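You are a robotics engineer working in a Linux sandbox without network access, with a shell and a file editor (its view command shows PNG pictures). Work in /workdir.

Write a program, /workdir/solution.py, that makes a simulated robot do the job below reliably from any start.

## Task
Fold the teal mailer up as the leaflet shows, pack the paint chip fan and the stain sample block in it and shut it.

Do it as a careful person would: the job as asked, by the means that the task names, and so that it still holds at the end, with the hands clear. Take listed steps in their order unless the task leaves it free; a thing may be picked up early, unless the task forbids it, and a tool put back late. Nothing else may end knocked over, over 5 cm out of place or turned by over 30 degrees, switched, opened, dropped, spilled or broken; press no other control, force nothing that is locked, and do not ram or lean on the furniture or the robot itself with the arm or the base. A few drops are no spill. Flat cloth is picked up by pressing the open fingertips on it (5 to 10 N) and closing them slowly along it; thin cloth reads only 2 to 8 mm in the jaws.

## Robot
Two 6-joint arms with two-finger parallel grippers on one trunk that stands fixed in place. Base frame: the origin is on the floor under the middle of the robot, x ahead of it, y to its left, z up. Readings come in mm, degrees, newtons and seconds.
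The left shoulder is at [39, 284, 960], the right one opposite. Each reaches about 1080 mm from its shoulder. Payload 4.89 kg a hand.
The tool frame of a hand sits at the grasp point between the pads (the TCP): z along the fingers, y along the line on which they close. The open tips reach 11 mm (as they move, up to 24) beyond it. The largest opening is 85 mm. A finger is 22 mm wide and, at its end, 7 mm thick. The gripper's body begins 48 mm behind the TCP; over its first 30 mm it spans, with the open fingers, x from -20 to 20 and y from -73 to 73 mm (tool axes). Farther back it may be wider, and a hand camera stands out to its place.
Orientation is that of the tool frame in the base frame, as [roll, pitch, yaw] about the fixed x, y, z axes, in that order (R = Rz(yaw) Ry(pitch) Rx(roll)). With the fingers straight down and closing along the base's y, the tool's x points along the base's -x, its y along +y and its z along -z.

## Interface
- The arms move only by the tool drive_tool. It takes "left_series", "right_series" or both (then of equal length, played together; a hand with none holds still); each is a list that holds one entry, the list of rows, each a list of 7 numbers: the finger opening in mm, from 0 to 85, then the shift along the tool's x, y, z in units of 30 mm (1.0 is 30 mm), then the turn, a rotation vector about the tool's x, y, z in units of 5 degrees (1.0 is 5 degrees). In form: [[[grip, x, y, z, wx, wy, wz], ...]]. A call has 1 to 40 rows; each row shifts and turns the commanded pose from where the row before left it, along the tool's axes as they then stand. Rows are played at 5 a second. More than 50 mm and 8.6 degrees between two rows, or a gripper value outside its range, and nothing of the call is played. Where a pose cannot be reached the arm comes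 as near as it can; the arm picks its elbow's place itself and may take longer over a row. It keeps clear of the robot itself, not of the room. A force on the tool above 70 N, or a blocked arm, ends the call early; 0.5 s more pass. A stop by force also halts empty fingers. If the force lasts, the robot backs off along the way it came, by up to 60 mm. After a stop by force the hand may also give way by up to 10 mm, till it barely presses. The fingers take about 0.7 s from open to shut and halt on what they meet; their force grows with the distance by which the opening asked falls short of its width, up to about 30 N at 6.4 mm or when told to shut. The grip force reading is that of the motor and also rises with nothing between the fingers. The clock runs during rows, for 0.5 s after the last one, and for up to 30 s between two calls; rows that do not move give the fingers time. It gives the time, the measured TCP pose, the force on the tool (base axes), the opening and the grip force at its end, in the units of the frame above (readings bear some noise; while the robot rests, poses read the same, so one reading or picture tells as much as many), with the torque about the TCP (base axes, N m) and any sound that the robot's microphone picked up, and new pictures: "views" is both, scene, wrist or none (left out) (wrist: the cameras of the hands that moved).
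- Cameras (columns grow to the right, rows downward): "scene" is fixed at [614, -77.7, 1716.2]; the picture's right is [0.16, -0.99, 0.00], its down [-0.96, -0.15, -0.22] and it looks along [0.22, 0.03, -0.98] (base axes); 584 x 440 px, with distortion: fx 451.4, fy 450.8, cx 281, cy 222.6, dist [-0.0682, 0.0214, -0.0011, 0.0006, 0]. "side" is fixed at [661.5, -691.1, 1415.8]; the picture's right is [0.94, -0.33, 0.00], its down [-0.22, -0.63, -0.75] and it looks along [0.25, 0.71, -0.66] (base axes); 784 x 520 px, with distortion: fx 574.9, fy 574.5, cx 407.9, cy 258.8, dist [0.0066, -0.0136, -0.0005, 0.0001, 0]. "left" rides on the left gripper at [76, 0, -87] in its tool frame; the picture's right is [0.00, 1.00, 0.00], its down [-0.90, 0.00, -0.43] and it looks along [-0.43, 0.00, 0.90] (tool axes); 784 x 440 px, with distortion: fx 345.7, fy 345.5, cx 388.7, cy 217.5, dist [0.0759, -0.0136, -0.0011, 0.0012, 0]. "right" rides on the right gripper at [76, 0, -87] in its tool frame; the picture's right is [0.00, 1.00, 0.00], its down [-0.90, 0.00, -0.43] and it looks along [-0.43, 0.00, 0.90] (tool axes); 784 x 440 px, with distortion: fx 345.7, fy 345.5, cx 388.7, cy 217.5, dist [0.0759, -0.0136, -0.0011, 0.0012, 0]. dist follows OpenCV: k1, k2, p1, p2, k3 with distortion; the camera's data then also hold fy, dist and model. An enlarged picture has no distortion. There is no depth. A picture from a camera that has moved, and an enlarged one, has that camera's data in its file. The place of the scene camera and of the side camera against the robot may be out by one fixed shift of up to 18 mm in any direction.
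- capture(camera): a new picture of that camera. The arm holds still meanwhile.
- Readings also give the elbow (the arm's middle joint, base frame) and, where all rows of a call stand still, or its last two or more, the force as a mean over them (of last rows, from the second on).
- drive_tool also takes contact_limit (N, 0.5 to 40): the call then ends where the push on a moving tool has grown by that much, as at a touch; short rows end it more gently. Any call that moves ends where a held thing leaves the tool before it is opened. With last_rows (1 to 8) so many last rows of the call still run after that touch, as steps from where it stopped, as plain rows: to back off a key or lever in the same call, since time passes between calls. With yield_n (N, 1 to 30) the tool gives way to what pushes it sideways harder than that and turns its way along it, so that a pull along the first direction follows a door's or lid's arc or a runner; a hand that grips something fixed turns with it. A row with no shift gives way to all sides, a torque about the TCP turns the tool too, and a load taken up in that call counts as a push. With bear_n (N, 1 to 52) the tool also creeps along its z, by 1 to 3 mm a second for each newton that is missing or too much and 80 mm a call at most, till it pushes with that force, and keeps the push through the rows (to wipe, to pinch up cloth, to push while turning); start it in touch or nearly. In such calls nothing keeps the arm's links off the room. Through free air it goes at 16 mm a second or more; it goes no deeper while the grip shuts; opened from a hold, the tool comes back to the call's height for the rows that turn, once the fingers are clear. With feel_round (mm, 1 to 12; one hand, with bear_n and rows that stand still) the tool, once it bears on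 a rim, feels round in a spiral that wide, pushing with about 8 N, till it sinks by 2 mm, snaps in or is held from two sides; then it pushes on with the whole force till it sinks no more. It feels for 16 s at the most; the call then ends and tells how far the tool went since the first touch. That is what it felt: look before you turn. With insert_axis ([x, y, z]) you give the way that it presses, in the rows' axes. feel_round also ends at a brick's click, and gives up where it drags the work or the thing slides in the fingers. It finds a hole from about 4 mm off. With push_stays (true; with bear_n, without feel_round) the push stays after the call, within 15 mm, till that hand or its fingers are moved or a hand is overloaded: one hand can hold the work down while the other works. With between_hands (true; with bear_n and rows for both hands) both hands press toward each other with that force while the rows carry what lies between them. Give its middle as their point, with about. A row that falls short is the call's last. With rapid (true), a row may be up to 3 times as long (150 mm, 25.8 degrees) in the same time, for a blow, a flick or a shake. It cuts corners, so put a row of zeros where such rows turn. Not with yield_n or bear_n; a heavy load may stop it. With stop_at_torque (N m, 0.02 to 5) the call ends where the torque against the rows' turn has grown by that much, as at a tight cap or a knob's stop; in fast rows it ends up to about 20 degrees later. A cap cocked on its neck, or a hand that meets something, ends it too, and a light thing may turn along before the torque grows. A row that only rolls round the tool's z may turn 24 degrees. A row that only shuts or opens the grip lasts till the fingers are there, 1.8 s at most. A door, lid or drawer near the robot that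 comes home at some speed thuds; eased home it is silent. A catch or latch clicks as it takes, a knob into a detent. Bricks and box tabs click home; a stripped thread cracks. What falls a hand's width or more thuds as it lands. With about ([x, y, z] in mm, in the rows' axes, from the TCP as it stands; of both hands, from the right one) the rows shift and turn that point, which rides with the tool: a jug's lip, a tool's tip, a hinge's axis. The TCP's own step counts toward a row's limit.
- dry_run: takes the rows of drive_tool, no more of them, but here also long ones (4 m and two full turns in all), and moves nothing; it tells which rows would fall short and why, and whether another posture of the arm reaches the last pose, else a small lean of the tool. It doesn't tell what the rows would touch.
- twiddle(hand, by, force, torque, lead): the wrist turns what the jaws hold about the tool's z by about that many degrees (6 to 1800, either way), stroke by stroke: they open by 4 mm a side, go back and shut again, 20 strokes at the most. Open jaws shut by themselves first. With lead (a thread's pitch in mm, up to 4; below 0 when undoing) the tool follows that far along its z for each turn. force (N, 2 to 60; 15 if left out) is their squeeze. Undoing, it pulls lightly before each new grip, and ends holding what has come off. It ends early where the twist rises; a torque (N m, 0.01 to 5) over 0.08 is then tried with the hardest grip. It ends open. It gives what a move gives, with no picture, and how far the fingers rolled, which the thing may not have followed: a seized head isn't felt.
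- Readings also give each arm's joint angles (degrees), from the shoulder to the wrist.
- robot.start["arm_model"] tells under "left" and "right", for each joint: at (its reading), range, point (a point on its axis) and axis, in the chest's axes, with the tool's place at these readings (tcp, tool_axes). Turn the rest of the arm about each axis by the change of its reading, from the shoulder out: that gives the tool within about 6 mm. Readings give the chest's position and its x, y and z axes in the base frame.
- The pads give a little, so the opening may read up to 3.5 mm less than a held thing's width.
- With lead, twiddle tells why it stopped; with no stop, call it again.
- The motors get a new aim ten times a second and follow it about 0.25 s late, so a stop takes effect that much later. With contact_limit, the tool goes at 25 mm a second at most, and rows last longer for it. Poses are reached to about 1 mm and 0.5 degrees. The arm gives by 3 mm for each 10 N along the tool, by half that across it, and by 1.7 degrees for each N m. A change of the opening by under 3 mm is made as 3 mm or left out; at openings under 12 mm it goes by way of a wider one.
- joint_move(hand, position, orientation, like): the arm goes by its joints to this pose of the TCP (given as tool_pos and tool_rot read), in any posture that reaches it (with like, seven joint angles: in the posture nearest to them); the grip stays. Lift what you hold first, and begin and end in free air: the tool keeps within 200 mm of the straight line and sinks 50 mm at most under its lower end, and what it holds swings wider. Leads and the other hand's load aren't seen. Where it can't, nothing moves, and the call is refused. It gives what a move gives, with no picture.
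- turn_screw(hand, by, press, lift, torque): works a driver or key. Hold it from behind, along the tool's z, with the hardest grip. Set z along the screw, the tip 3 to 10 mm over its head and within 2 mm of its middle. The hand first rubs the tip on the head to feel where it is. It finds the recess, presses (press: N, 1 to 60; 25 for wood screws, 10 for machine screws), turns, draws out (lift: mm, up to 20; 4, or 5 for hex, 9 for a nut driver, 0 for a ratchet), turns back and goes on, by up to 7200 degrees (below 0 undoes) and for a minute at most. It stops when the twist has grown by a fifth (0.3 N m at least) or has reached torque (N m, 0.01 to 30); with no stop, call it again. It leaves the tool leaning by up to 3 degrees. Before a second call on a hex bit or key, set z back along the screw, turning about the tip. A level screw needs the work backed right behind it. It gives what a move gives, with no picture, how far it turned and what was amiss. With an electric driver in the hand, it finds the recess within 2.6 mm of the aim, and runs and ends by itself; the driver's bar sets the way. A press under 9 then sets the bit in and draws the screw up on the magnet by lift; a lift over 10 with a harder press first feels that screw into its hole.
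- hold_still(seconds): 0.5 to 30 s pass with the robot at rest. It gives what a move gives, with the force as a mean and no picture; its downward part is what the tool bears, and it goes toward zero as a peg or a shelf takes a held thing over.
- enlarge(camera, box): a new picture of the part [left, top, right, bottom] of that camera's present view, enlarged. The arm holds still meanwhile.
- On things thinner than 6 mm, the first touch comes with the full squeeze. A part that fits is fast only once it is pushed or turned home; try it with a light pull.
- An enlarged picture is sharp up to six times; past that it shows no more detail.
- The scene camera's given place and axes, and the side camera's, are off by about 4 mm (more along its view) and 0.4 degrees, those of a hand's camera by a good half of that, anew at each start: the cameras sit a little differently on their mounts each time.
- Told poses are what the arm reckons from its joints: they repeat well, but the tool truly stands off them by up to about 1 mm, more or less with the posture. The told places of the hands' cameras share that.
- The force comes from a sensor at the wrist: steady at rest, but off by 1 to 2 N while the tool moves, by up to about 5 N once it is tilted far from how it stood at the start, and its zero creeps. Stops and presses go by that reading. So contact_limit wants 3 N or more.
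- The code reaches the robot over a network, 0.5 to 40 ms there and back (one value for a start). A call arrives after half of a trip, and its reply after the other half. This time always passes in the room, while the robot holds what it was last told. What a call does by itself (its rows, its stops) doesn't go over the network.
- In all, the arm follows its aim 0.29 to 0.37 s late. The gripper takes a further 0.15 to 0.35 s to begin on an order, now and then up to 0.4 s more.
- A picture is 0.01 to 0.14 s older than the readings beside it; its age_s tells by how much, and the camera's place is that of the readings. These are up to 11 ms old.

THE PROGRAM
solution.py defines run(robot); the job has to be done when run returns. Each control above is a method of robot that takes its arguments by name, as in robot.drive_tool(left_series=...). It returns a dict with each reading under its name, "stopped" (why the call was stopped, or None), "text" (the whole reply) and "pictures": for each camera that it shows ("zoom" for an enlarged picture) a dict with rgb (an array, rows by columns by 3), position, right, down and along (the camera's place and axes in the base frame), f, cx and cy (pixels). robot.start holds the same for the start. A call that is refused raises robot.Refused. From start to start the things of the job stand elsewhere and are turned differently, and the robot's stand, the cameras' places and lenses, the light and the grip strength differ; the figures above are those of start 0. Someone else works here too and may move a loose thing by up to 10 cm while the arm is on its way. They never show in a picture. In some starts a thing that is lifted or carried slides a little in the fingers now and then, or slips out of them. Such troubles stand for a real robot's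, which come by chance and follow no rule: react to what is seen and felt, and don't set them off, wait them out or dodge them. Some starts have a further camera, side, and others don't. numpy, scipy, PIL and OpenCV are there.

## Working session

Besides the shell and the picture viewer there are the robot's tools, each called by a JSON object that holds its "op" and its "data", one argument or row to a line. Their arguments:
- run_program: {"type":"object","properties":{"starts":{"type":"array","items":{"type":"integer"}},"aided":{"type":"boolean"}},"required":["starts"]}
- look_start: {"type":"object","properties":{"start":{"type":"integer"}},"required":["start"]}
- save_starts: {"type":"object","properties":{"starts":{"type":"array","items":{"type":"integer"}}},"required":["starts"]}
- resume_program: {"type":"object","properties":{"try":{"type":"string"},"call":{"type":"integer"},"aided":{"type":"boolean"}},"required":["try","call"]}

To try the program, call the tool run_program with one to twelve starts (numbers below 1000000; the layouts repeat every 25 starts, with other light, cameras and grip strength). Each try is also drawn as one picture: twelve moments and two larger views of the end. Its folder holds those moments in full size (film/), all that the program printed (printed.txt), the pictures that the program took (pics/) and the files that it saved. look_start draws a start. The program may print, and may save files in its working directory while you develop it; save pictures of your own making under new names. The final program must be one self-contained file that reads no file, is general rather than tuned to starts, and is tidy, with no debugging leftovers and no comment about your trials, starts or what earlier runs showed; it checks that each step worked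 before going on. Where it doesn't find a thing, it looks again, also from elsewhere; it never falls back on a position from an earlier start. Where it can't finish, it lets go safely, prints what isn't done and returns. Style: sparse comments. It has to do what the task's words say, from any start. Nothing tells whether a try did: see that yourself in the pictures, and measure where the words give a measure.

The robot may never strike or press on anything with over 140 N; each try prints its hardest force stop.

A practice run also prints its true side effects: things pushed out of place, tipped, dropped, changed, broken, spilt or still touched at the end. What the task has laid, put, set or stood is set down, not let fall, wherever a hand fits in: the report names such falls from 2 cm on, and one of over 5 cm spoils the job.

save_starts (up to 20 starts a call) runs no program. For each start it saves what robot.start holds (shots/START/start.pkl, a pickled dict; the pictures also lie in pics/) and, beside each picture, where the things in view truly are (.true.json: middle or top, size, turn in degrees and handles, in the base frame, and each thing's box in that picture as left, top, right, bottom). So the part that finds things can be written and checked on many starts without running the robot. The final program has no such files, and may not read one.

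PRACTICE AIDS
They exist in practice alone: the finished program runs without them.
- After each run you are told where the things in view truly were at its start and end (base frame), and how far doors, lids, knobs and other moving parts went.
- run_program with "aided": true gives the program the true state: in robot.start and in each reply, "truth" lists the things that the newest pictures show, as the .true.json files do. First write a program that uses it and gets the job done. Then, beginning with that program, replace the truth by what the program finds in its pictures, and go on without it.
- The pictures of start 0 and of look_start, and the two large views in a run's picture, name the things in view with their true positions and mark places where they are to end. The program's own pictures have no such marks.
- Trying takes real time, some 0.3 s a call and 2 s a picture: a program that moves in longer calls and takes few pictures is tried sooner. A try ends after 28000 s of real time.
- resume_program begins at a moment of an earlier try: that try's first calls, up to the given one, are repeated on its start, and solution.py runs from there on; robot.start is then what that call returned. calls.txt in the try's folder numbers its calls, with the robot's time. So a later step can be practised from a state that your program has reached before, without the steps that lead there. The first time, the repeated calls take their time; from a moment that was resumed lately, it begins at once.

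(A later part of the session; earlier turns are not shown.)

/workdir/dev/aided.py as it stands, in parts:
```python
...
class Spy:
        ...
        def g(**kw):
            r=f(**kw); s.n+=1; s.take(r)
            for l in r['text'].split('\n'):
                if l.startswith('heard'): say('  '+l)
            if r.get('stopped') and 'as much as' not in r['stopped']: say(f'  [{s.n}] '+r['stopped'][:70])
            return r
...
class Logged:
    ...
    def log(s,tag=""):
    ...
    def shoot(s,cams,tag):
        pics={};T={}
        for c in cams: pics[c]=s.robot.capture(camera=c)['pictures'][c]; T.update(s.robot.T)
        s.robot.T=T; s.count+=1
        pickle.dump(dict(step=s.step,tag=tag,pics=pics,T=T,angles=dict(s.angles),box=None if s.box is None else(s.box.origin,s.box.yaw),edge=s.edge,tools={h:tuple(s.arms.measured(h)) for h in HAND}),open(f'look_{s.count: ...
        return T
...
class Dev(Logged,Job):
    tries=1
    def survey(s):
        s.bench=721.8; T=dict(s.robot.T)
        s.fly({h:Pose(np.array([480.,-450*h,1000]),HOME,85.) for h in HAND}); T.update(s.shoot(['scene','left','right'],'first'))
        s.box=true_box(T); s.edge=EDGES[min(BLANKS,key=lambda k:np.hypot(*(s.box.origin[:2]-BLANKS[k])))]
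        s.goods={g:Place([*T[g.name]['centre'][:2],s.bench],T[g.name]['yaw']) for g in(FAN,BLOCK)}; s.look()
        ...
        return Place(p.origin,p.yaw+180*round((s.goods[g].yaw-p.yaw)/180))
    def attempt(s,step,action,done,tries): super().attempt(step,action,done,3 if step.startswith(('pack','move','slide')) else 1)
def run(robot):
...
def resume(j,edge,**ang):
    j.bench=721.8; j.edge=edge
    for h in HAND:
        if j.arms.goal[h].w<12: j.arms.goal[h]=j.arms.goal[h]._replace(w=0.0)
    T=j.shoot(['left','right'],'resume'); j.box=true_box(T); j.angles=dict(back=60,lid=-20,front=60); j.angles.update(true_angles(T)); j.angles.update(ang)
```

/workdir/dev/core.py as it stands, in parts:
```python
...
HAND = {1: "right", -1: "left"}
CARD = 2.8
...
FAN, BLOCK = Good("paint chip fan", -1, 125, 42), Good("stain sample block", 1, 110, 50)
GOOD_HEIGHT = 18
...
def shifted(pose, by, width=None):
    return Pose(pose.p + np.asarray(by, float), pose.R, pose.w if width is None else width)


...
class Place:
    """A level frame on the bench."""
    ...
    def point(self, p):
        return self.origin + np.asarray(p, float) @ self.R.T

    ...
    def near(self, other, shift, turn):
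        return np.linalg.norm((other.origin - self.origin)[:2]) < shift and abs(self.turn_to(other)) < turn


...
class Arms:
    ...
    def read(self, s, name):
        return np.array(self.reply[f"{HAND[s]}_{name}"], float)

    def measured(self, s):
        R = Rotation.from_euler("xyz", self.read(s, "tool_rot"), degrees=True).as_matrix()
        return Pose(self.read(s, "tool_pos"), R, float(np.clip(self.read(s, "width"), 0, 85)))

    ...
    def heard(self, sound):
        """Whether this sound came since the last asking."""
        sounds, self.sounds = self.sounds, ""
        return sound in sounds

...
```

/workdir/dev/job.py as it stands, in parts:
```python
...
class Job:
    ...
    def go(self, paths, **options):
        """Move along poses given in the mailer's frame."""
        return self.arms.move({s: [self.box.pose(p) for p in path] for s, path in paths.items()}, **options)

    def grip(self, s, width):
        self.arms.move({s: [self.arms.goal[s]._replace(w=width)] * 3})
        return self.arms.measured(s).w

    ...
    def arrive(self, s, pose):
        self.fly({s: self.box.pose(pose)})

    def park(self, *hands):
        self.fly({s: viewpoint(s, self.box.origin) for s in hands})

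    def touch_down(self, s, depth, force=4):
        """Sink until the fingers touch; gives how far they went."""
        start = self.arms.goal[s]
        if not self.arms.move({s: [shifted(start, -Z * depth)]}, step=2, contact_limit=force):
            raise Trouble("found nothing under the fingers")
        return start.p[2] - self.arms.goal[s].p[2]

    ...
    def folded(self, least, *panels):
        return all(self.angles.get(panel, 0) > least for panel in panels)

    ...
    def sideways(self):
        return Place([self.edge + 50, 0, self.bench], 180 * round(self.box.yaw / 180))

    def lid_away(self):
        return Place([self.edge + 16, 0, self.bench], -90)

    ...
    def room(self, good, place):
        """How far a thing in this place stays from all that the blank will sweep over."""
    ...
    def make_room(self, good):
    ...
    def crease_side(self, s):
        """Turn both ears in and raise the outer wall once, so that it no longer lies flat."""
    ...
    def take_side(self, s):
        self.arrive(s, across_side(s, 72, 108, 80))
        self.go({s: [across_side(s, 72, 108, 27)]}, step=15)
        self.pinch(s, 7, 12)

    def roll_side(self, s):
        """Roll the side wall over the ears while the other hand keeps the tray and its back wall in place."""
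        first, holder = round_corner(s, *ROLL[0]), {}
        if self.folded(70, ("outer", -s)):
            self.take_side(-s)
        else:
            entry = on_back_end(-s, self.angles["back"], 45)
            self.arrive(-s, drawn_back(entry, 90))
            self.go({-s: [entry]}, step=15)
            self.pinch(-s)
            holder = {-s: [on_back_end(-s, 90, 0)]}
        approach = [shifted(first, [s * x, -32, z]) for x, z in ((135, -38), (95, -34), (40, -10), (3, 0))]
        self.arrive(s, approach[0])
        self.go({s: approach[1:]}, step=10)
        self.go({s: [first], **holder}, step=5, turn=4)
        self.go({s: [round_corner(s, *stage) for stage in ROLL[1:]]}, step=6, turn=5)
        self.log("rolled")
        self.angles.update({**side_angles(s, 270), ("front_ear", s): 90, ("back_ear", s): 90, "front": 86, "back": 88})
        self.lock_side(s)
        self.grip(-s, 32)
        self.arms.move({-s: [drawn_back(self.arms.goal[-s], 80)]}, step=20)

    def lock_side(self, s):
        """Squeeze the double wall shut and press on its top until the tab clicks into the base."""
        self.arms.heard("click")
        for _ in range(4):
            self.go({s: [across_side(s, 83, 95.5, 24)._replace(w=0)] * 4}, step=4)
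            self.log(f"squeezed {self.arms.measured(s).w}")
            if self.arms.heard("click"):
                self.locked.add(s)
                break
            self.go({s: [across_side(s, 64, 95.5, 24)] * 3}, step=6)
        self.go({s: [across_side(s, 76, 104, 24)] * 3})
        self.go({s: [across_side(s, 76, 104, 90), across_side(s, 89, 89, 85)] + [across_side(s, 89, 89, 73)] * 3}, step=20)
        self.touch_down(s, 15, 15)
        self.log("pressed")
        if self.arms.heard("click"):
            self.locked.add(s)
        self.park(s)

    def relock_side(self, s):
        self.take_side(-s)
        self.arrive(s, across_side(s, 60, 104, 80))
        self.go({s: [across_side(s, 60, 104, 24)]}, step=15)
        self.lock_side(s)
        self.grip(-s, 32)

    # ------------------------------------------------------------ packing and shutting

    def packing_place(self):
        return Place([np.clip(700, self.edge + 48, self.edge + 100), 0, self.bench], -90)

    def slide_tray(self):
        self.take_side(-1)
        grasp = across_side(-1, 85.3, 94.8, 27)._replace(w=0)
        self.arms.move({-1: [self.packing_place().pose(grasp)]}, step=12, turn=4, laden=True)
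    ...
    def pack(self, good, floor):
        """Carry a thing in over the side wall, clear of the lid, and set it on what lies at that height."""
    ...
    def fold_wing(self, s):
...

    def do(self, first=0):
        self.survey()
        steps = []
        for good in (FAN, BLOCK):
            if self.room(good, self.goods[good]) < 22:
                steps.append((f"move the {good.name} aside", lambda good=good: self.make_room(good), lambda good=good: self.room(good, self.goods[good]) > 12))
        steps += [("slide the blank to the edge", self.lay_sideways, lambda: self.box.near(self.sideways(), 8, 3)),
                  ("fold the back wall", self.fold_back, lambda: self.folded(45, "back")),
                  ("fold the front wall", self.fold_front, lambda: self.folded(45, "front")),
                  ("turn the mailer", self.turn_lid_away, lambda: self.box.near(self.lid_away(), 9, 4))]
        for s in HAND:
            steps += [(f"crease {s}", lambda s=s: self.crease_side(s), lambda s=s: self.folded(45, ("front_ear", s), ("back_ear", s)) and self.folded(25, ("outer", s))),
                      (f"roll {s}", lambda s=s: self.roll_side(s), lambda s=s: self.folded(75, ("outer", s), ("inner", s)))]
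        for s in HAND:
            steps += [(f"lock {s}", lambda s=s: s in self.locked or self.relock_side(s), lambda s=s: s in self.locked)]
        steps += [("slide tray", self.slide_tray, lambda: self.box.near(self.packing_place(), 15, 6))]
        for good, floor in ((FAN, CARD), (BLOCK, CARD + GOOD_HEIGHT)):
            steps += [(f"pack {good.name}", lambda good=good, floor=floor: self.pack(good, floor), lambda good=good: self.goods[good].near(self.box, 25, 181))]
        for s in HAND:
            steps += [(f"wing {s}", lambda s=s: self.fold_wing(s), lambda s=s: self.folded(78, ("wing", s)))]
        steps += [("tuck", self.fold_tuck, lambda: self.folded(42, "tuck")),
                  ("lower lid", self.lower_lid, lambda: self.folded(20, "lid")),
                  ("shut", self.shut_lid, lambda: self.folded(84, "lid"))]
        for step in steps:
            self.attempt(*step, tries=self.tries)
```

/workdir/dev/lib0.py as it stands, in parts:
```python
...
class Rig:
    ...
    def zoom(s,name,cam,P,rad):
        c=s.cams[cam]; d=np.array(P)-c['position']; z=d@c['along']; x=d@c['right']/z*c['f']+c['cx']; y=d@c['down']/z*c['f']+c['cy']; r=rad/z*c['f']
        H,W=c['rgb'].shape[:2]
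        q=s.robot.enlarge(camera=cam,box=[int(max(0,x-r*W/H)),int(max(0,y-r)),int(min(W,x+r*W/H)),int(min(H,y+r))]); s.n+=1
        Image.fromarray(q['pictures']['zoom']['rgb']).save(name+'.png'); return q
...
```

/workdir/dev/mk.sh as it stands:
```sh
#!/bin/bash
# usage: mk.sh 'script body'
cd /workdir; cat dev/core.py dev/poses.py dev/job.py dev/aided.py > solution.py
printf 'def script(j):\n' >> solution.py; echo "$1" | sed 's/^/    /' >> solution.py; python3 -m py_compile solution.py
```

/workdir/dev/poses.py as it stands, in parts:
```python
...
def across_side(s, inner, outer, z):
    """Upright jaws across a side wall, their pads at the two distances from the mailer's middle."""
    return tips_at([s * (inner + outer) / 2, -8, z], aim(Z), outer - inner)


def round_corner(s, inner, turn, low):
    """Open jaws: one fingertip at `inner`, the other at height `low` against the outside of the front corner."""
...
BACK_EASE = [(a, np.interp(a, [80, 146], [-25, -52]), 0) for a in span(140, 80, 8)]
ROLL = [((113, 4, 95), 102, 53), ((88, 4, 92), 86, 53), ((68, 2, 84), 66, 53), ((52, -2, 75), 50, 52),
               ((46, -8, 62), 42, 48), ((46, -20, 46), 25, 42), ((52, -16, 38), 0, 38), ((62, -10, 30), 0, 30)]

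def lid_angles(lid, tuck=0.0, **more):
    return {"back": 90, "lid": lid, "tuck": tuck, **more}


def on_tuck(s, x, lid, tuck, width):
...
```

```bash
cd /workdir
python3 - <<'E'
import re
p=open('dev/poses.py').read()
a=p.index('ROLL = ['); b=p.index('\n\n\ndef lid_angles')
p=p[:a]+'''ROLL = [((113, 4, 95), 102, 53), ((88, 4, 92), 86, 53), ((68, 2, 84), 66, 53), ((52, 0, 75), 52, 52),
        ((44, 2, 62), 50, 48), ((44, 2, 46), 50, 42), ((52, -10, 34), 50, 32), ((60, -22, 25), 50, 25)]'''+p[b:]
open('dev/poses.py','w').write(p)
j=open('dev/job.py').read()
j=j.replace('''        self.go({s: [round_corner(s, *stage) for stage in ROLL[1:]]}, step=6, turn=5)
''','''        for stage in ROLL[1:]:
            self.go({s: [round_corner(s, *stage)]}, step=6, turn=5)
''')
a=j.index('    def lock_side'); b=j.index('    # ------------------------------------------------------------ packing and shutting')
j=j[:a]+'''    def lock_side(self, s):
        """Squeeze the double wall at its front corner and press on its top until the tab clicks into the base."""
        shut, wide = (round_corner(s, (x, y, 24.5), 50, 24.5) for x, y in ((76.9, -42.9), (64, -27.5)))
        self.arms.heard("click")
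        for _ in range(7):
            self.go({s: [shut._replace(w=0)] * 4}, step=4)
            self.log(f"squeezed {self.arms.measured(s).w}")
            self.go({s: [wide] * 3}, step=6)
            if self.arms.heard("click"):
                self.locked.add(s)
                break
        clear = shifted(wide, [s * 3, -4, 0])
        self.go({s: [clear, shifted(clear, Z * 70), across_side(s, 89, 89, 90)] + [across_side(s, 89, 89, 73)] * 3}, step=20)
        self.touch_down(s, 15, 15)
        self.log("pressed")
        if self.arms.heard("click"):
            self.locked.add(s)
        self.park(s)

    def relock_side(self, s):
        self.take_side(-s)
        wide = round_corner(s, (56, -18, 24.5), 50, 24.5)
        self.arrive(s, shifted(wide, [s * 4, -5, 60]))
        self.go({s: [shifted(wide, [s * 4, -5, 0])]}, step=15)
        self.lock_side(s)
        self.grip(-s, 32)

'''+j[b:]
a=j.index('    def do(self')
j=j[:a]+'''    def do(self):
        self.survey()
        for good in (FAN, BLOCK):
            if self.room(good, self.goods[good]) < 22:
                self.attempt(f"move the {good.name} aside", lambda: self.make_room(good),
                             lambda: self.room(good, self.goods[good]) > 12)
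        self.attempt("slide the blank to the edge", self.lay_sideways, lambda: self.box.near(self.sideways(), 8, 3))
        self.attempt("fold the back wall", self.fold_back, lambda: self.folded(45, "back"))
        self.attempt("fold the front wall", self.fold_front, lambda: self.folded(45, "front"))
        self.attempt("turn the mailer", self.turn_lid_away, lambda: self.box.near(self.lid_away(), 9, 4))
        for s, side in HAND.items():
            self.attempt(f"turn the {side} ears in", lambda: self.crease_side(s),
                         lambda: self.folded(45, ("front_ear", s), ("back_ear", s)) and self.folded(25, ("outer", s)))
            self.attempt(f"roll the {side} wall", lambda: self.roll_side(s),
                         lambda: self.folded(75, ("outer", s), ("inner", s)))
        for s, side in HAND.items():
            if s not in self.locked:
                self.attempt(f"lock the {side} wall", lambda: self.relock_side(s), lambda: s in self.locked)
        self.attempt("slide the tray onto the bench", self.slide_tray, lambda: self.box.near(self.packing_place(), 15, 6))
        for good, floor in ((FAN, CARD), (BLOCK, CARD + GOOD_HEIGHT)):
            self.attempt(f"pack the {good.name}", lambda: self.pack(good, floor),
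                         lambda: self.goods[good].near(self.box, 25, 181))
        for s, side in HAND.items():
            self.attempt(f"fold the {side} wing", lambda: self.fold_wing(s), lambda: self.folded(78, ("wing", s)))
        self.attempt("fold the tuck flap", self.fold_tuck, lambda: self.folded(42, "tuck"))
        self.attempt("lower the lid", self.lower_lid, lambda: self.folded(20, "lid"))
        self.attempt("shut the lid", self.shut_lid, lambda: self.folded(84, "lid"))
'''
open('dev/job.py','w').write(j)
d=open('dev/aided.py').read()
d=d.replace('''    def attempt(s,step,action,done,tries): super().attempt(step,action,done,3 if step.startswith(('pack','move','slide')) else 1)''','''    skip=None
    def attempt(s,step,action,done):
        if s.skip and not step.startswith(s.skip): return
        s.skip=None; super().attempt(step,action,done,3 if step.startswith(('pack','move','slide','lock')) else 1)''')
d=d.replace("    def survey(s):\n        s.bench=721.8; T=dict(s.robot.T)","    def survey(s):\n        if s.skip: return\n        s.bench=721.8; T=dict(s.robot.T)")
d=d.replace("T=j.shoot(['left','right'],'resume');","T=j.shoot(['scene','left','right'],'resume'); j.goods={g:Place([*T[g.name]['centre'][:2],j.bench],T[g.name]['yaw']) for g in(FAN,BLOCK) if g.name in T};")
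open('dev/aided.py','w').write(d)
E
cat dev/fake.py | head -60; dev/mk.sh "j.do()"
```

```text
"""offline: run the whole plan on a perfect robot, checking joints/reach/leaflet"""
import sys,json,glob
for f in('core','poses','check'): exec(open(f'/workdir/dev/{f}.py').read())
class Eyes:
    def __init__(s,r): pass
exec(open('/workdir/dev/job.py').read())
EDGES={**{k:570 for k in range(25)},**{k:620 for k in(0,1,3,6,10,16,17,23)},14:670}
class Robot:
    def __init__(s,k):
        st=pickle.load(open(f'/workdir/shots/{k}/start.pkl','rb'));s.start=st;s.log=[];s.t=0
        s.P={h:Pose(np.array(st[HAND[h]+'_tool_pos']),Rotation.from_euler('xyz',st[HAND[h]+'_tool_rot'],degrees=True).as_matrix(),85) for h in HAND}
    def drive_tool(s,**kw):
        ser={h:kw[HAND[h]+'_series'][0] for h in HAND if HAND[h]+'_series' in kw};n=len(next(iter(ser.values())));stop=None
        if 'contact_limit' in kw and kw['contact_limit']!=6: n=max(1,n//2);stop='as much as was asked'
        for i in range(n):
            for h,rows in ser.items():
                r=np.array(rows[i]);P=s.P[h];assert np.linalg.norm(r[1:4])*30<50 and np.linalg.norm(r[4:])*5<8.6 and 0<=r[0]<=85,r
                s.P[h]=Pose(P.p+P.R@r[1:4]*30,P.R@Rotation.from_rotvec(r[4:]*5,degrees=True).as_matrix(),r[0])
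            s.log.append((s.job.step,dict(s.P)))
        s.t+=.2*n+.5
        o={'stopped':stop,'text':'heard click'}
        for h,P in s.P.items(): o.update({HAND[h]+'_tool_pos':P.p,HAND[h]+'_tool_rot':Rotation.from_matrix(P.R).as_euler('xyz',degrees=True),HAND[h]+'_width':P.w})
        return o
class J(Job):
    tries=1
    def log(s,t):pass
    def pinch(s,h,*a):s.grip(h,0)
    def look(s):s.park(*HAND)
    def look_closely(s,g):return s.goods[g]
    def survey(s):
        T={t['name']:t for f in glob.glob(f'/workdir/shots/{s.k}/pics/*.true.json') for t in json.load(open(f))['things']};s.bench=721.8;s.edge=EDGES[s.k]
        pl=lambda n:Place([*T[n]['centre'][:2],s.bench],T[n]['yaw']);s.box=pl('teal mailer');s.goods={g:pl(g.name) for g in(FAN,BLOCK)};s.look()
        s.info=[round(s.room(g,s.goods[g])) for g in(FAN,BLOCK)]
    def make_room(s,g):
        super().make_room(g);s.info.append((g.name[0],*(s.goods[g].origin[:2]-[s.edge,0]).round().astype(int).tolist(),round(s.room(g,s.goods[g]))))
for k in map(int,sys.argv[1:]):
    r=Robot(k);j=J(r);r.job=j;j.k=k
    try:j.do()
    except Trouble as e:print('trouble',j.step,e)
    q={h:[r.start[HAND[h]+'_joint angles'][i] for i in range(6)] for h in HAND};q={h:[AM[HAND[h]]['at'][i] for i in(0,1,3,4,5,6)] for h in HAND};W={};last={};S={};low=[]
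    def put(n,v,lim):
        if v<lim:W[step,n]=min(W.get((step,n),1e9),v)
    for step,PP in r.log:
        for h,P in PP.items():
            if last.get(h) is P:continue
            last[h]=P;q[h],e,jp=ik(h,P,q[h]);a=q[h];L=HAND[h][0].upper();S[h]=np.vstack([arm_spheres(jp,None),P.p-P.R[:,2]*90,P.p-P.R[:,2]*150])
            for n,v in dict(j6=175-abs(a[5]),j5=min(a[4]-12,168-a[4]),j4=min(a[3]+66,273-a[3]),j3=min(a[2]-15,164-a[2]),j2=112-a[1]).items():put(L+n,v,4)
            put(L+'reach',-e,-1)
            c=np.vstack([b[0]+(CO*b[1])@b[2].T for n,b in world_boxes(P)]);al=np.vstack([S[h]+55*X,c]);al=al[al[:,2]<722+330]
            if len(al):put(L+'leaf',(j.edge+390+.35*np.minimum(al[:,2]-722,266)-al[:,0]).min(),0)
            if not step.startswith(('move','pack','slide the')):low+=[p-[j.edge,0,0] for p in c if p[2]<722+30 and p[0]>j.edge and abs(p[1])>235]
        if len(S)==2:put('arms',np.linalg.norm(S[1][:,None]-S[-1],axis=2).min()-100,10)
    print(k,f't{r.t:.0f}',j.info,'low',np.round(np.abs(low).max(0)) if low else'',', '.join(f'{s[:14]}:{n} {v:.0f}' for(s,n),v in W.items()))
```

```bash
cd /workdir; python3 dev/fake.py 2 0; dev/mk.sh "resume(j,570); j.skip='roll the right'; j.do()"
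```

```text
2 t600 [43, 0, ('s', 210, -330, 104)] low [142. 242. 751.] 
0 t607 [65, 0, ('s', 250, -370, 49)] low [142. 242. 751.] 
```

{"op": "resume_program", "data": {
  "try": "030_start2",
  "call": 79,
  "aided": true
}}

```text
start 2: the program ran to its end; ended at 691 s after 172 calls; force stops 0; side effects: none; picture: runs/033_start2/film.png
truly, at the start (base frame, mm): teal mailer middle [771.0, 37.0, 723.0], turned -72.0 degrees; paint chip fan middle [674.0, 390.0, 731.0], turned 56.0 degrees; teal mailer inside top [775.0, 38.0, 725.0], turned -72.0 degrees; stain sample block middle [768.0, -239.0, 731.0], turned -39.0 degrees; teal mailer right front ear middle [728.0, -95.0, 723.0], turned to -0.0 degrees (shut 90.0, open 0.0); teal mailer right wall top middle [820.0, -115.0, 723.0], turned to -0.0 degrees (shut 90.0, open 0.0); teal mailer right inner wall middle [831.0, -148.0, 723.0], turned to -0.0 degrees (shut 90.0, open 0.0); teal mailer right outer wall middle [809.0, -82.0, 723.0], turned to -0.0 degrees (shut 90.0, open 0.0); teal mailer front wall middle [692.0, 11.0, 723.0], turned to 0.0 degrees (shut 90.0, open 0.0); teal mailer right back ear middle [883.0, -45.0, 723.0], turned to 0.0 degrees (shut 90.0, open 0.0); teal mailer left inner wall middle [711.0, 221.0, 723.0], turned to -0.0 degrees (shut 90.0, open 0.0); teal mailer left front ear middle [659.0, 119.0, 723.0], turned to -0.0 degrees (shut 90.0, open 0.0); teal mailer left wall top middle [722.0, 189.0, 723.0], turned to -0.0 degrees (shut 90.0, open 0.0); teal mailer left outer wall middle [732.0, 156.0, 723.0], turned to -0.0 degrees (shut 90.0, open 0.0); teal mailer back wall middle [850.0, 62.0, 723.0], turned to -0.0 degrees (shut 90.0, open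 0.0); teal mailer right lid wing middle [960.0, -13.0, 723.0], turned to 0.0 degrees (shut 90.0, open 0.0)
truly, at the end (base frame, mm): teal mailer middle [672.0, 0.0, 723.0], turned -91.0 degrees; paint chip fan middle [669.0, 0.0, 734.0], turned 89.0 degrees; teal mailer left wall top middle [673.0, 90.0, 786.0], turned to 92.0 degrees (shut 90.0, open 0.0); teal mailer right wall top middle [671.0, -90.0, 786.0], turned to 90.9 degrees (shut 90.0, open 0.0); teal mailer left outer wall middle [673.0, 94.0, 755.0], turned to 89.6 degrees (shut 90.0, open 0.0); teal mailer left front ear middle [644.0, 91.0, 754.0], turned to 89.4 degrees (shut 90.0, open 0.0); teal mailer left lid wing middle [675.0, 83.0, 761.0], turned to 89.0 degrees (shut 90.0, open 0.0); teal mailer left inner wall middle [673.0, 87.0, 756.0], turned to 87.3 degrees (shut 90.0, open 0.0); teal mailer right outer wall middle [671.0, -93.0, 755.0], turned to 89.6 degrees (shut 90.0, open 0.0); teal mailer right lid wing middle [672.0, -82.0, 761.0], turned to 89.0 degrees (shut 90.0, open 0.0); teal mailer right inner wall middle [671.0, -86.0, 756.0], turned to 88.4 degrees (shut 90.0, open 0.0); teal mailer lid middle [672.0, 0.0, 784.0], turned to 91.5 degrees (shut 90.0, open 0.0); teal mailer front wall middle [620.0, 1.0, 755.0], turned to 89.3 degrees (shut 90.0, open 0.0); teal mailer tuck flap middle [623.0, 1.0, 754.0], turned to 88.1 degrees (shut 90.0, open 0.0); teal mailer back wall middle [723.0, 0.0, 755.0], turned to 91.1 degrees (shut 90.0, open 0.0)
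truly, parts that move: teal mailer right front ear turns from 90 (shut) to 0 (open) degrees: -0 at the start, -0 to 90 on the way, 89.4 at the end; teal mailer right wall top turns from 90 (shut) to 0 (open) degrees: -0 at the start, -0 to 97.9 on the way, 90.9 at the end; teal mailer right inner wall turns from 90 (shut) to 0 (open) degrees: -0 at the start, -0.1 to 108.8 on the way, 88.4 at the end; teal mailer right outer wall turns from 90 (shut) to 0 (open) degrees: -0 at the start, -0 to 90.4 on the way, 89.6 at the end; teal mailer front wall turns from 90 (shut) to 0 (open) degrees: 0 at the start, 0 to 89.5 on the way, 89.3 at the end; teal mailer right back ear turns from 90 (shut) to 0 (open) degrees: 0 at the start, 0 to 90 on the way, 89.5 at the end; teal mailer left inner wall turns from 90 (shut) to 0 (open) degrees: -0 at the start, -1.2 to 109.8 on the way, 87.3 at the end; teal mailer left front ear turns from 90 (shut) to 0 (open) degrees: -0 at the start, -0 to 168.7 on the way, 89.4 at the end
DONE
```

```bash
cd /workdir; cat runs/033_start2/log.txt
```

```text
  [14] stopped in row 2 (right hand): the held thing left the tool; the comma
  [16] stopped in row 2 (right hand): the held thing left the tool; the comma
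  [18] stopped in row 2 (right hand): the held thing left the tool; the comma
[19 t258] rolled|[-1  0] 1 F=86 lW=8 rT=98 rI=58
[20 t261] squeezed 18.7|l[ 5 -2 -2]|[-1  0] 0 F=86 lW=8 rT=71 rI=109
  heard: click
[22 t264] squeezed 19.3|[-1  0] 0 F=87 lW=8 rT=81 rI=100
[25 t272] pressed|[-1  0] 0 lW=8
[31 t284] == roll the right wall|[-1  0] 0 lW=8
[37 t306] front ear|r[-1 -2 38]|[0 0] 0 L=-20 lFE=169
[41 t319] back ear|r[-1 -2 38]|[0 0] 0 lW=8 lFE=86 lBE=172
[44 t334] outer|r[ 1 -1 38]|[0 1] -2 
[50 t351] == turn the left ears in|[1 0] -2 lW=8 lFE=86 lO=40
  [61] stopped in row 2 (left hand): the held thing left the tool; the comman
[64 t383] rolled|[0 0] -1 lT=99 lI=56
[65 t385] squeezed 18.0|[0 0] 0 lT=70 lI=110
  heard: click
[68 t393] pressed|[1 1] -1 lW=8 lT=93 lI=86
[74 t407] == roll the left wall|[1 0] -1 lW=8 lT=93 lI=86
[82 t425] == slide the tray onto the bench|[0 0] 0 lW=8 lI=87
[90 t446] placed|[0 0] 0 lI=87
[95 t453] == pack the paint chip fan|[-1  4] 0 lW=8 lI=87
[103 t476] placed|[0 2] 0 lI=87
[108 t483] == pack the stain sample block|[0 4] 0 lW=8 lI=87
[114 t504] wing|[ 0 -4] 0 L=-7 T=4 lW=8 rW=172
[120 t519] == fold the right wing|[ 1 -2] 0 lW=8 lI=87
[126 t539] wing|[ 0 -3] 0 L=-5 T=4 lW=171 lI=87
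[132 t554] == fold the left wing|[ 0 -3] 0 lI=87
[139 t580] tuck|r[2 1 5]|l[ 1  1 22]|[0 1] 1 B=87 L=-43 T=112 lI=87
[147 t604] == fold the tuck flap|[0 0] 0 T=58 lI=87
[153 t625] lid|l[ 1 -3 22]|[ 0 -1] -1 L=64 T=57 lI=87
[159 t641] == lower the lid|[ 0 -1] -1 T=57 lI=87
[164 t664] ridge|l[ 3 -1 22]|[0 0] 0 L=53 T=112 lI=87
[165 t666] entered|l[ 3 -1 22]|[0 0] 0 L=66 T=107 lI=87
[167 t674] pressed|l[ 3 -1 22]|[0 0] 0 lI=87
[172 t691] == shut the lid|[0 0] 0 lI=87
```

View /workdir/runs/033_start2/film.png

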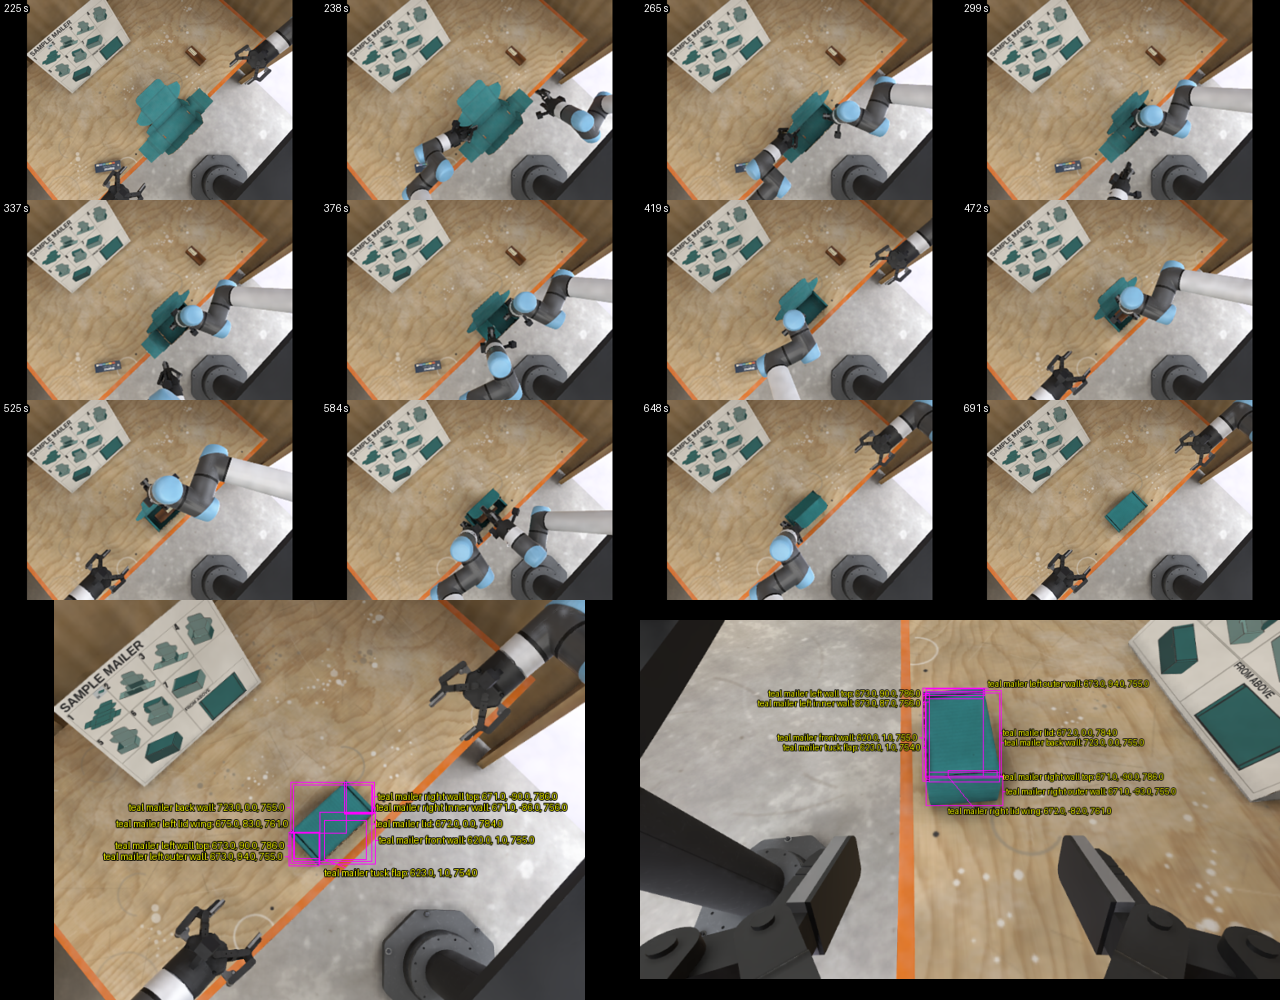

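```bash
cd /workdir; cat > dev/showlooks.py <<'E'
import sys,pickle,glob,cv2,numpy as np
run=sys.argv[1]; idx=[int(a) for a in sys.argv[2:]]
rows=[]
for i in idx:
    d=pickle.load(open(f'{run}/look_{i:02d}.pkl','rb'))
    ims=[d['pics'][c]['rgb'][...,::-1].copy() for c in('left','right') if c in d['pics']]
    while len(ims)<2: ims.append(np.zeros_like(ims[0]))
    im=np.hstack(ims); cv2.putText(im,f"{i} {d['step']} {d['tag']}",(10,20),0,.7,(255,255,255),2); rows.append(im)
cv2.imwrite('/workdir/dev/v.png',np.vstack(rows))
E
for r in 030_start2 030_start0 033_start2; do python3 - <<E
import pickle,glob
for f in sorted(glob.glob('/workdir/runs/$r/look_*.pkl')):
    d=pickle.load(open(f,'rb')); print(f[-22:],d['step'],d['tag'],list(d['pics']))
E
done; python3 dev/showlooks.py runs/030_start2 1 2 5
```

```text
030_start2/look_01.pkl find the mailer first ['scene', 'left', 'right']
030_start2/look_02.pkl find the mailer look ['left', 'right']
030_start2/look_03.pkl move the stain sample block aside stain sample block ['right']
030_start2/look_04.pkl move the stain sample block aside look ['left', 'right']
030_start2/look_05.pkl slide the blank to the edge look ['left', 'right']
030_start2/look_06.pkl fold the back wall look ['left', 'right']
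030_start2/look_07.pkl fold the front wall look ['left', 'right']
030_start2/look_08.pkl turn the mailer look ['left', 'right']
030_start2/look_09.pkl crease 1 look ['left', 'right']
030_start2/look_10.pkl roll 1 look ['left', 'right']
030_start0/look_01.pkl find the mailer first ['scene', 'left', 'right']
030_start0/look_02.pkl find the mailer look ['left', 'right']
030_start0/look_03.pkl move the stain sample block aside stain sample block ['right']
030_start0/look_04.pkl move the stain sample block aside look ['left', 'right']
030_start0/look_05.pkl slide the blank to the edge look ['left', 'right']
030_start0/look_06.pkl fold the back wall look ['left', 'right']
030_start0/look_07.pkl fold the front wall look ['left', 'right']
030_start0/look_08.pkl turn the mailer look ['left', 'right']
030_start0/look_09.pkl crease 1 look ['left', 'right']
030_start0/look_10.pkl roll 1 look ['left', 'right']
033_start2/look_01.pkl find the mailer resume ['scene', 'left', 'right']
033_start2/look_02.pkl roll the right wall look ['left', 'right']
033_start2/look_03.pkl turn the left ears in look ['left', 'right']
033_start2/look_04.pkl roll the left wall look ['left', 'right']
033_start2/look_05.pkl slide the tray onto the bench look ['left', 'right']
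033_start2/look_06.pkl pack the paint chip fan paint chip fan ['left']
033_start2/look_07.pkl pack the paint chip fan look ['left', 'right']
033_start2/look_08.pkl pack the stain sample block stain sample block ['right']
033_start2/look_09.pkl pack the stain sample block look ['left', 'right']
033_start2/look_10.pkl fold the right wing look ['left', 'right']
033_start2/look_11.pkl fold the left wing look ['left', 'right']
033_start2/look_12.pkl fold the tuck flap look ['left', 'right']
033_start2/look_13.pkl lower the lid look ['left', 'right']
033_start2/look_14.pkl shut the lid look ['left', 'right']
```

View /workdir/dev/v.png

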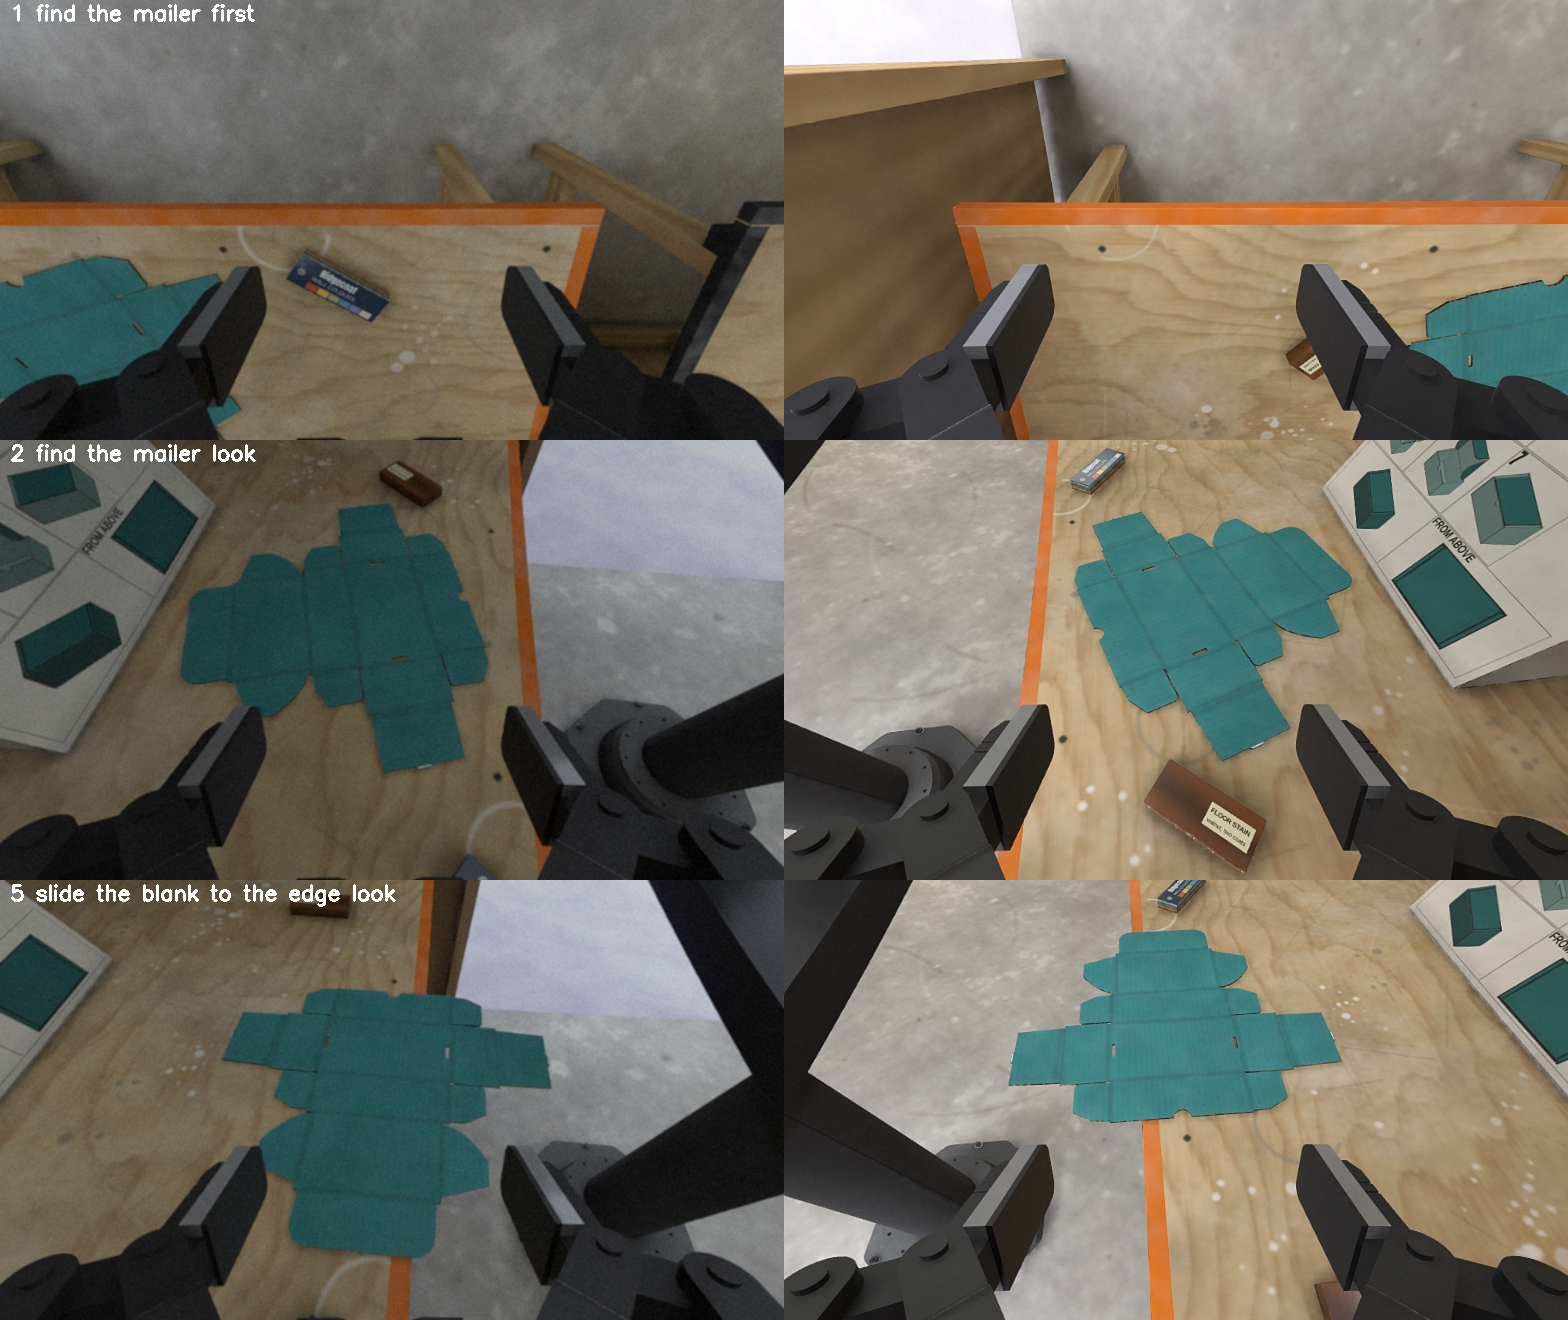

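```bash
cd /workdir; cat > dev/crops.py <<'E'
import sys,pickle,glob,cv2,numpy as np
tiles=[]
for a in sys.argv[1:]:
    run,i=a.split(':'); d=pickle.load(open(f'/workdir/runs/{run}/look_{int(i):02d}.pkl','rb'))
    for c in('left','right'):
        im=d['pics'][c]['rgb'][20:290,210:580,::-1].copy(); cv2.putText(im,f"{i} {d['step']}",(5,15),0,.5,(255,255,255),1); tiles.append(im)
while len(tiles)%4: tiles.append(tiles[0]*0)
cv2.imwrite('/workdir/dev/v.png',np.vstack([np.hstack(tiles[i:i+4]) for i in range(0,len(tiles),4)]))
E
python3 dev/crops.py 030_start2:6 030_start2:7 030_start2:8 030_start2:9 033_start2:2 033_start2:4 033_start2:9 033_start2:11 033_start2:13 033_start2:14
```

```text
(no output)
```

View /workdir/dev/v.png

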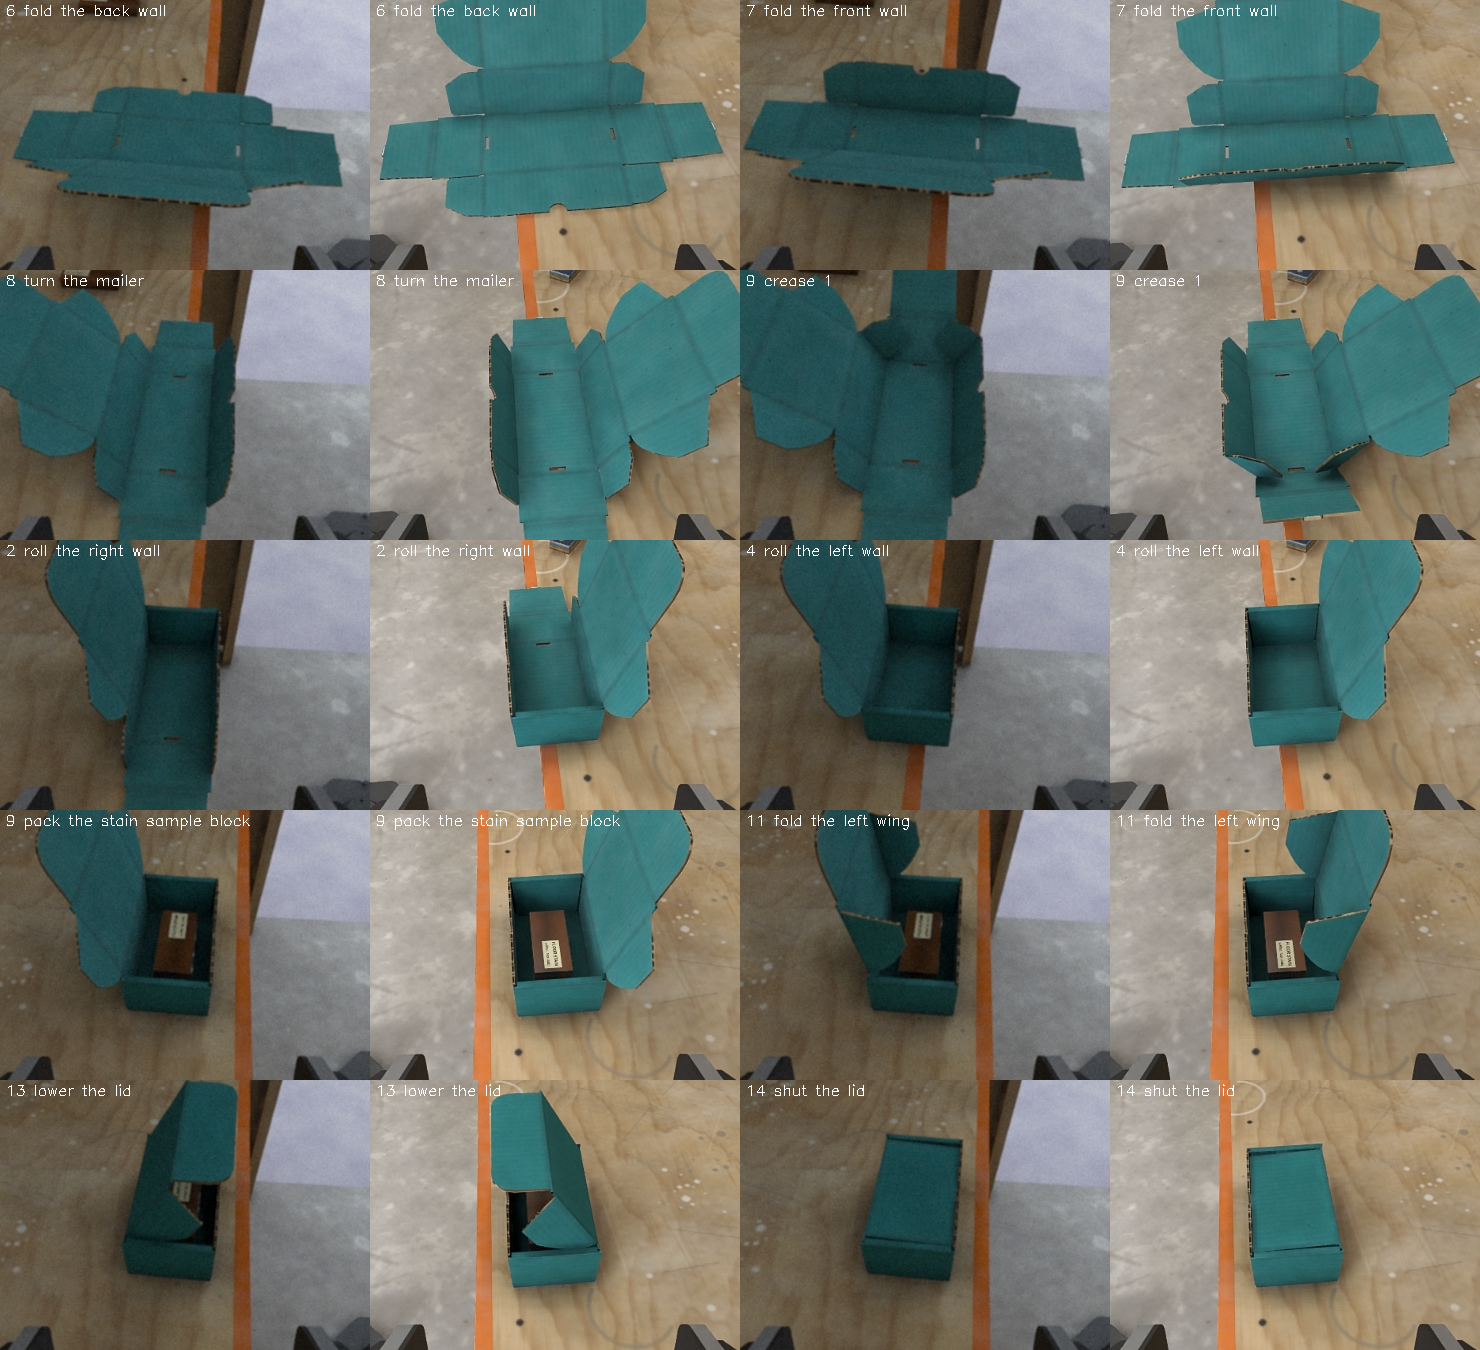

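```bash
cd /workdir; cat > dev/colours.py <<'E'
import pickle,json,glob,cv2,numpy as np
exec(open('dev/core.py').read())
np.set_printoptions(suppress=True,precision=2,linewidth=200)
def proj(p,P):
    c=(np.asarray(P,float)-p['position'])@np.array([p['right'],p['down'],p['along']]).T
    K=np.array([[p['f'],0,p['cx']],[0,p.get('fy',p['f']),p['cy']],[0,0,1]])
    return cv2.projectPoints(c,np.zeros(3),np.zeros(3),K,np.array(p['dist'],float))[0][:,0]
tiles={g:[] for g in(FAN,BLOCK)}
for k in range(25):
    st=pickle.load(open(f'shots/{k}/start.pkl','rb'));T={t['name']:t for f in glob.glob(f'shots/{k}/pics/*.true.json') for t in json.load(open(f))['things']}
    for c,p in st['pictures'].items():
        for g in tiles:
            pl=Place([*T[g.name]['centre'][:2],740],T[g.name]['yaw']);u,v=np.meshgrid(np.arange(-80,80,1.25),np.arange(-45,45,1.25))
            px=proj(p,pl.point(np.stack([u,v,0*u],-1).reshape(-1,3))).reshape(*u.shape,2).astype('f4')
            h,w=p['rgb'].shape[:2]
            if px.min()>0 and px[...,0].max()<w and px[...,1].max()<h and (c in('scene','side') or px[...,1].max()<330):
                t=cv2.remap(p['rgb'],px,None,cv2.INTER_LINEAR)[...,::-1].copy();cv2.putText(t,f'{k}{c[:2]}',(1,10),0,.4,(255,255,255));tiles[g].append(t)
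rows=[]
for g,t in tiles.items():
    while len(t)%12:t.append(t[0]*0)
    rows+=[np.hstack(t[i:i+12]) for i in range(0,len(t),12)]
cv2.imwrite('dev/v.png',np.vstack(rows))
E
python3 dev/colours.py
```

```text
(no output)
```

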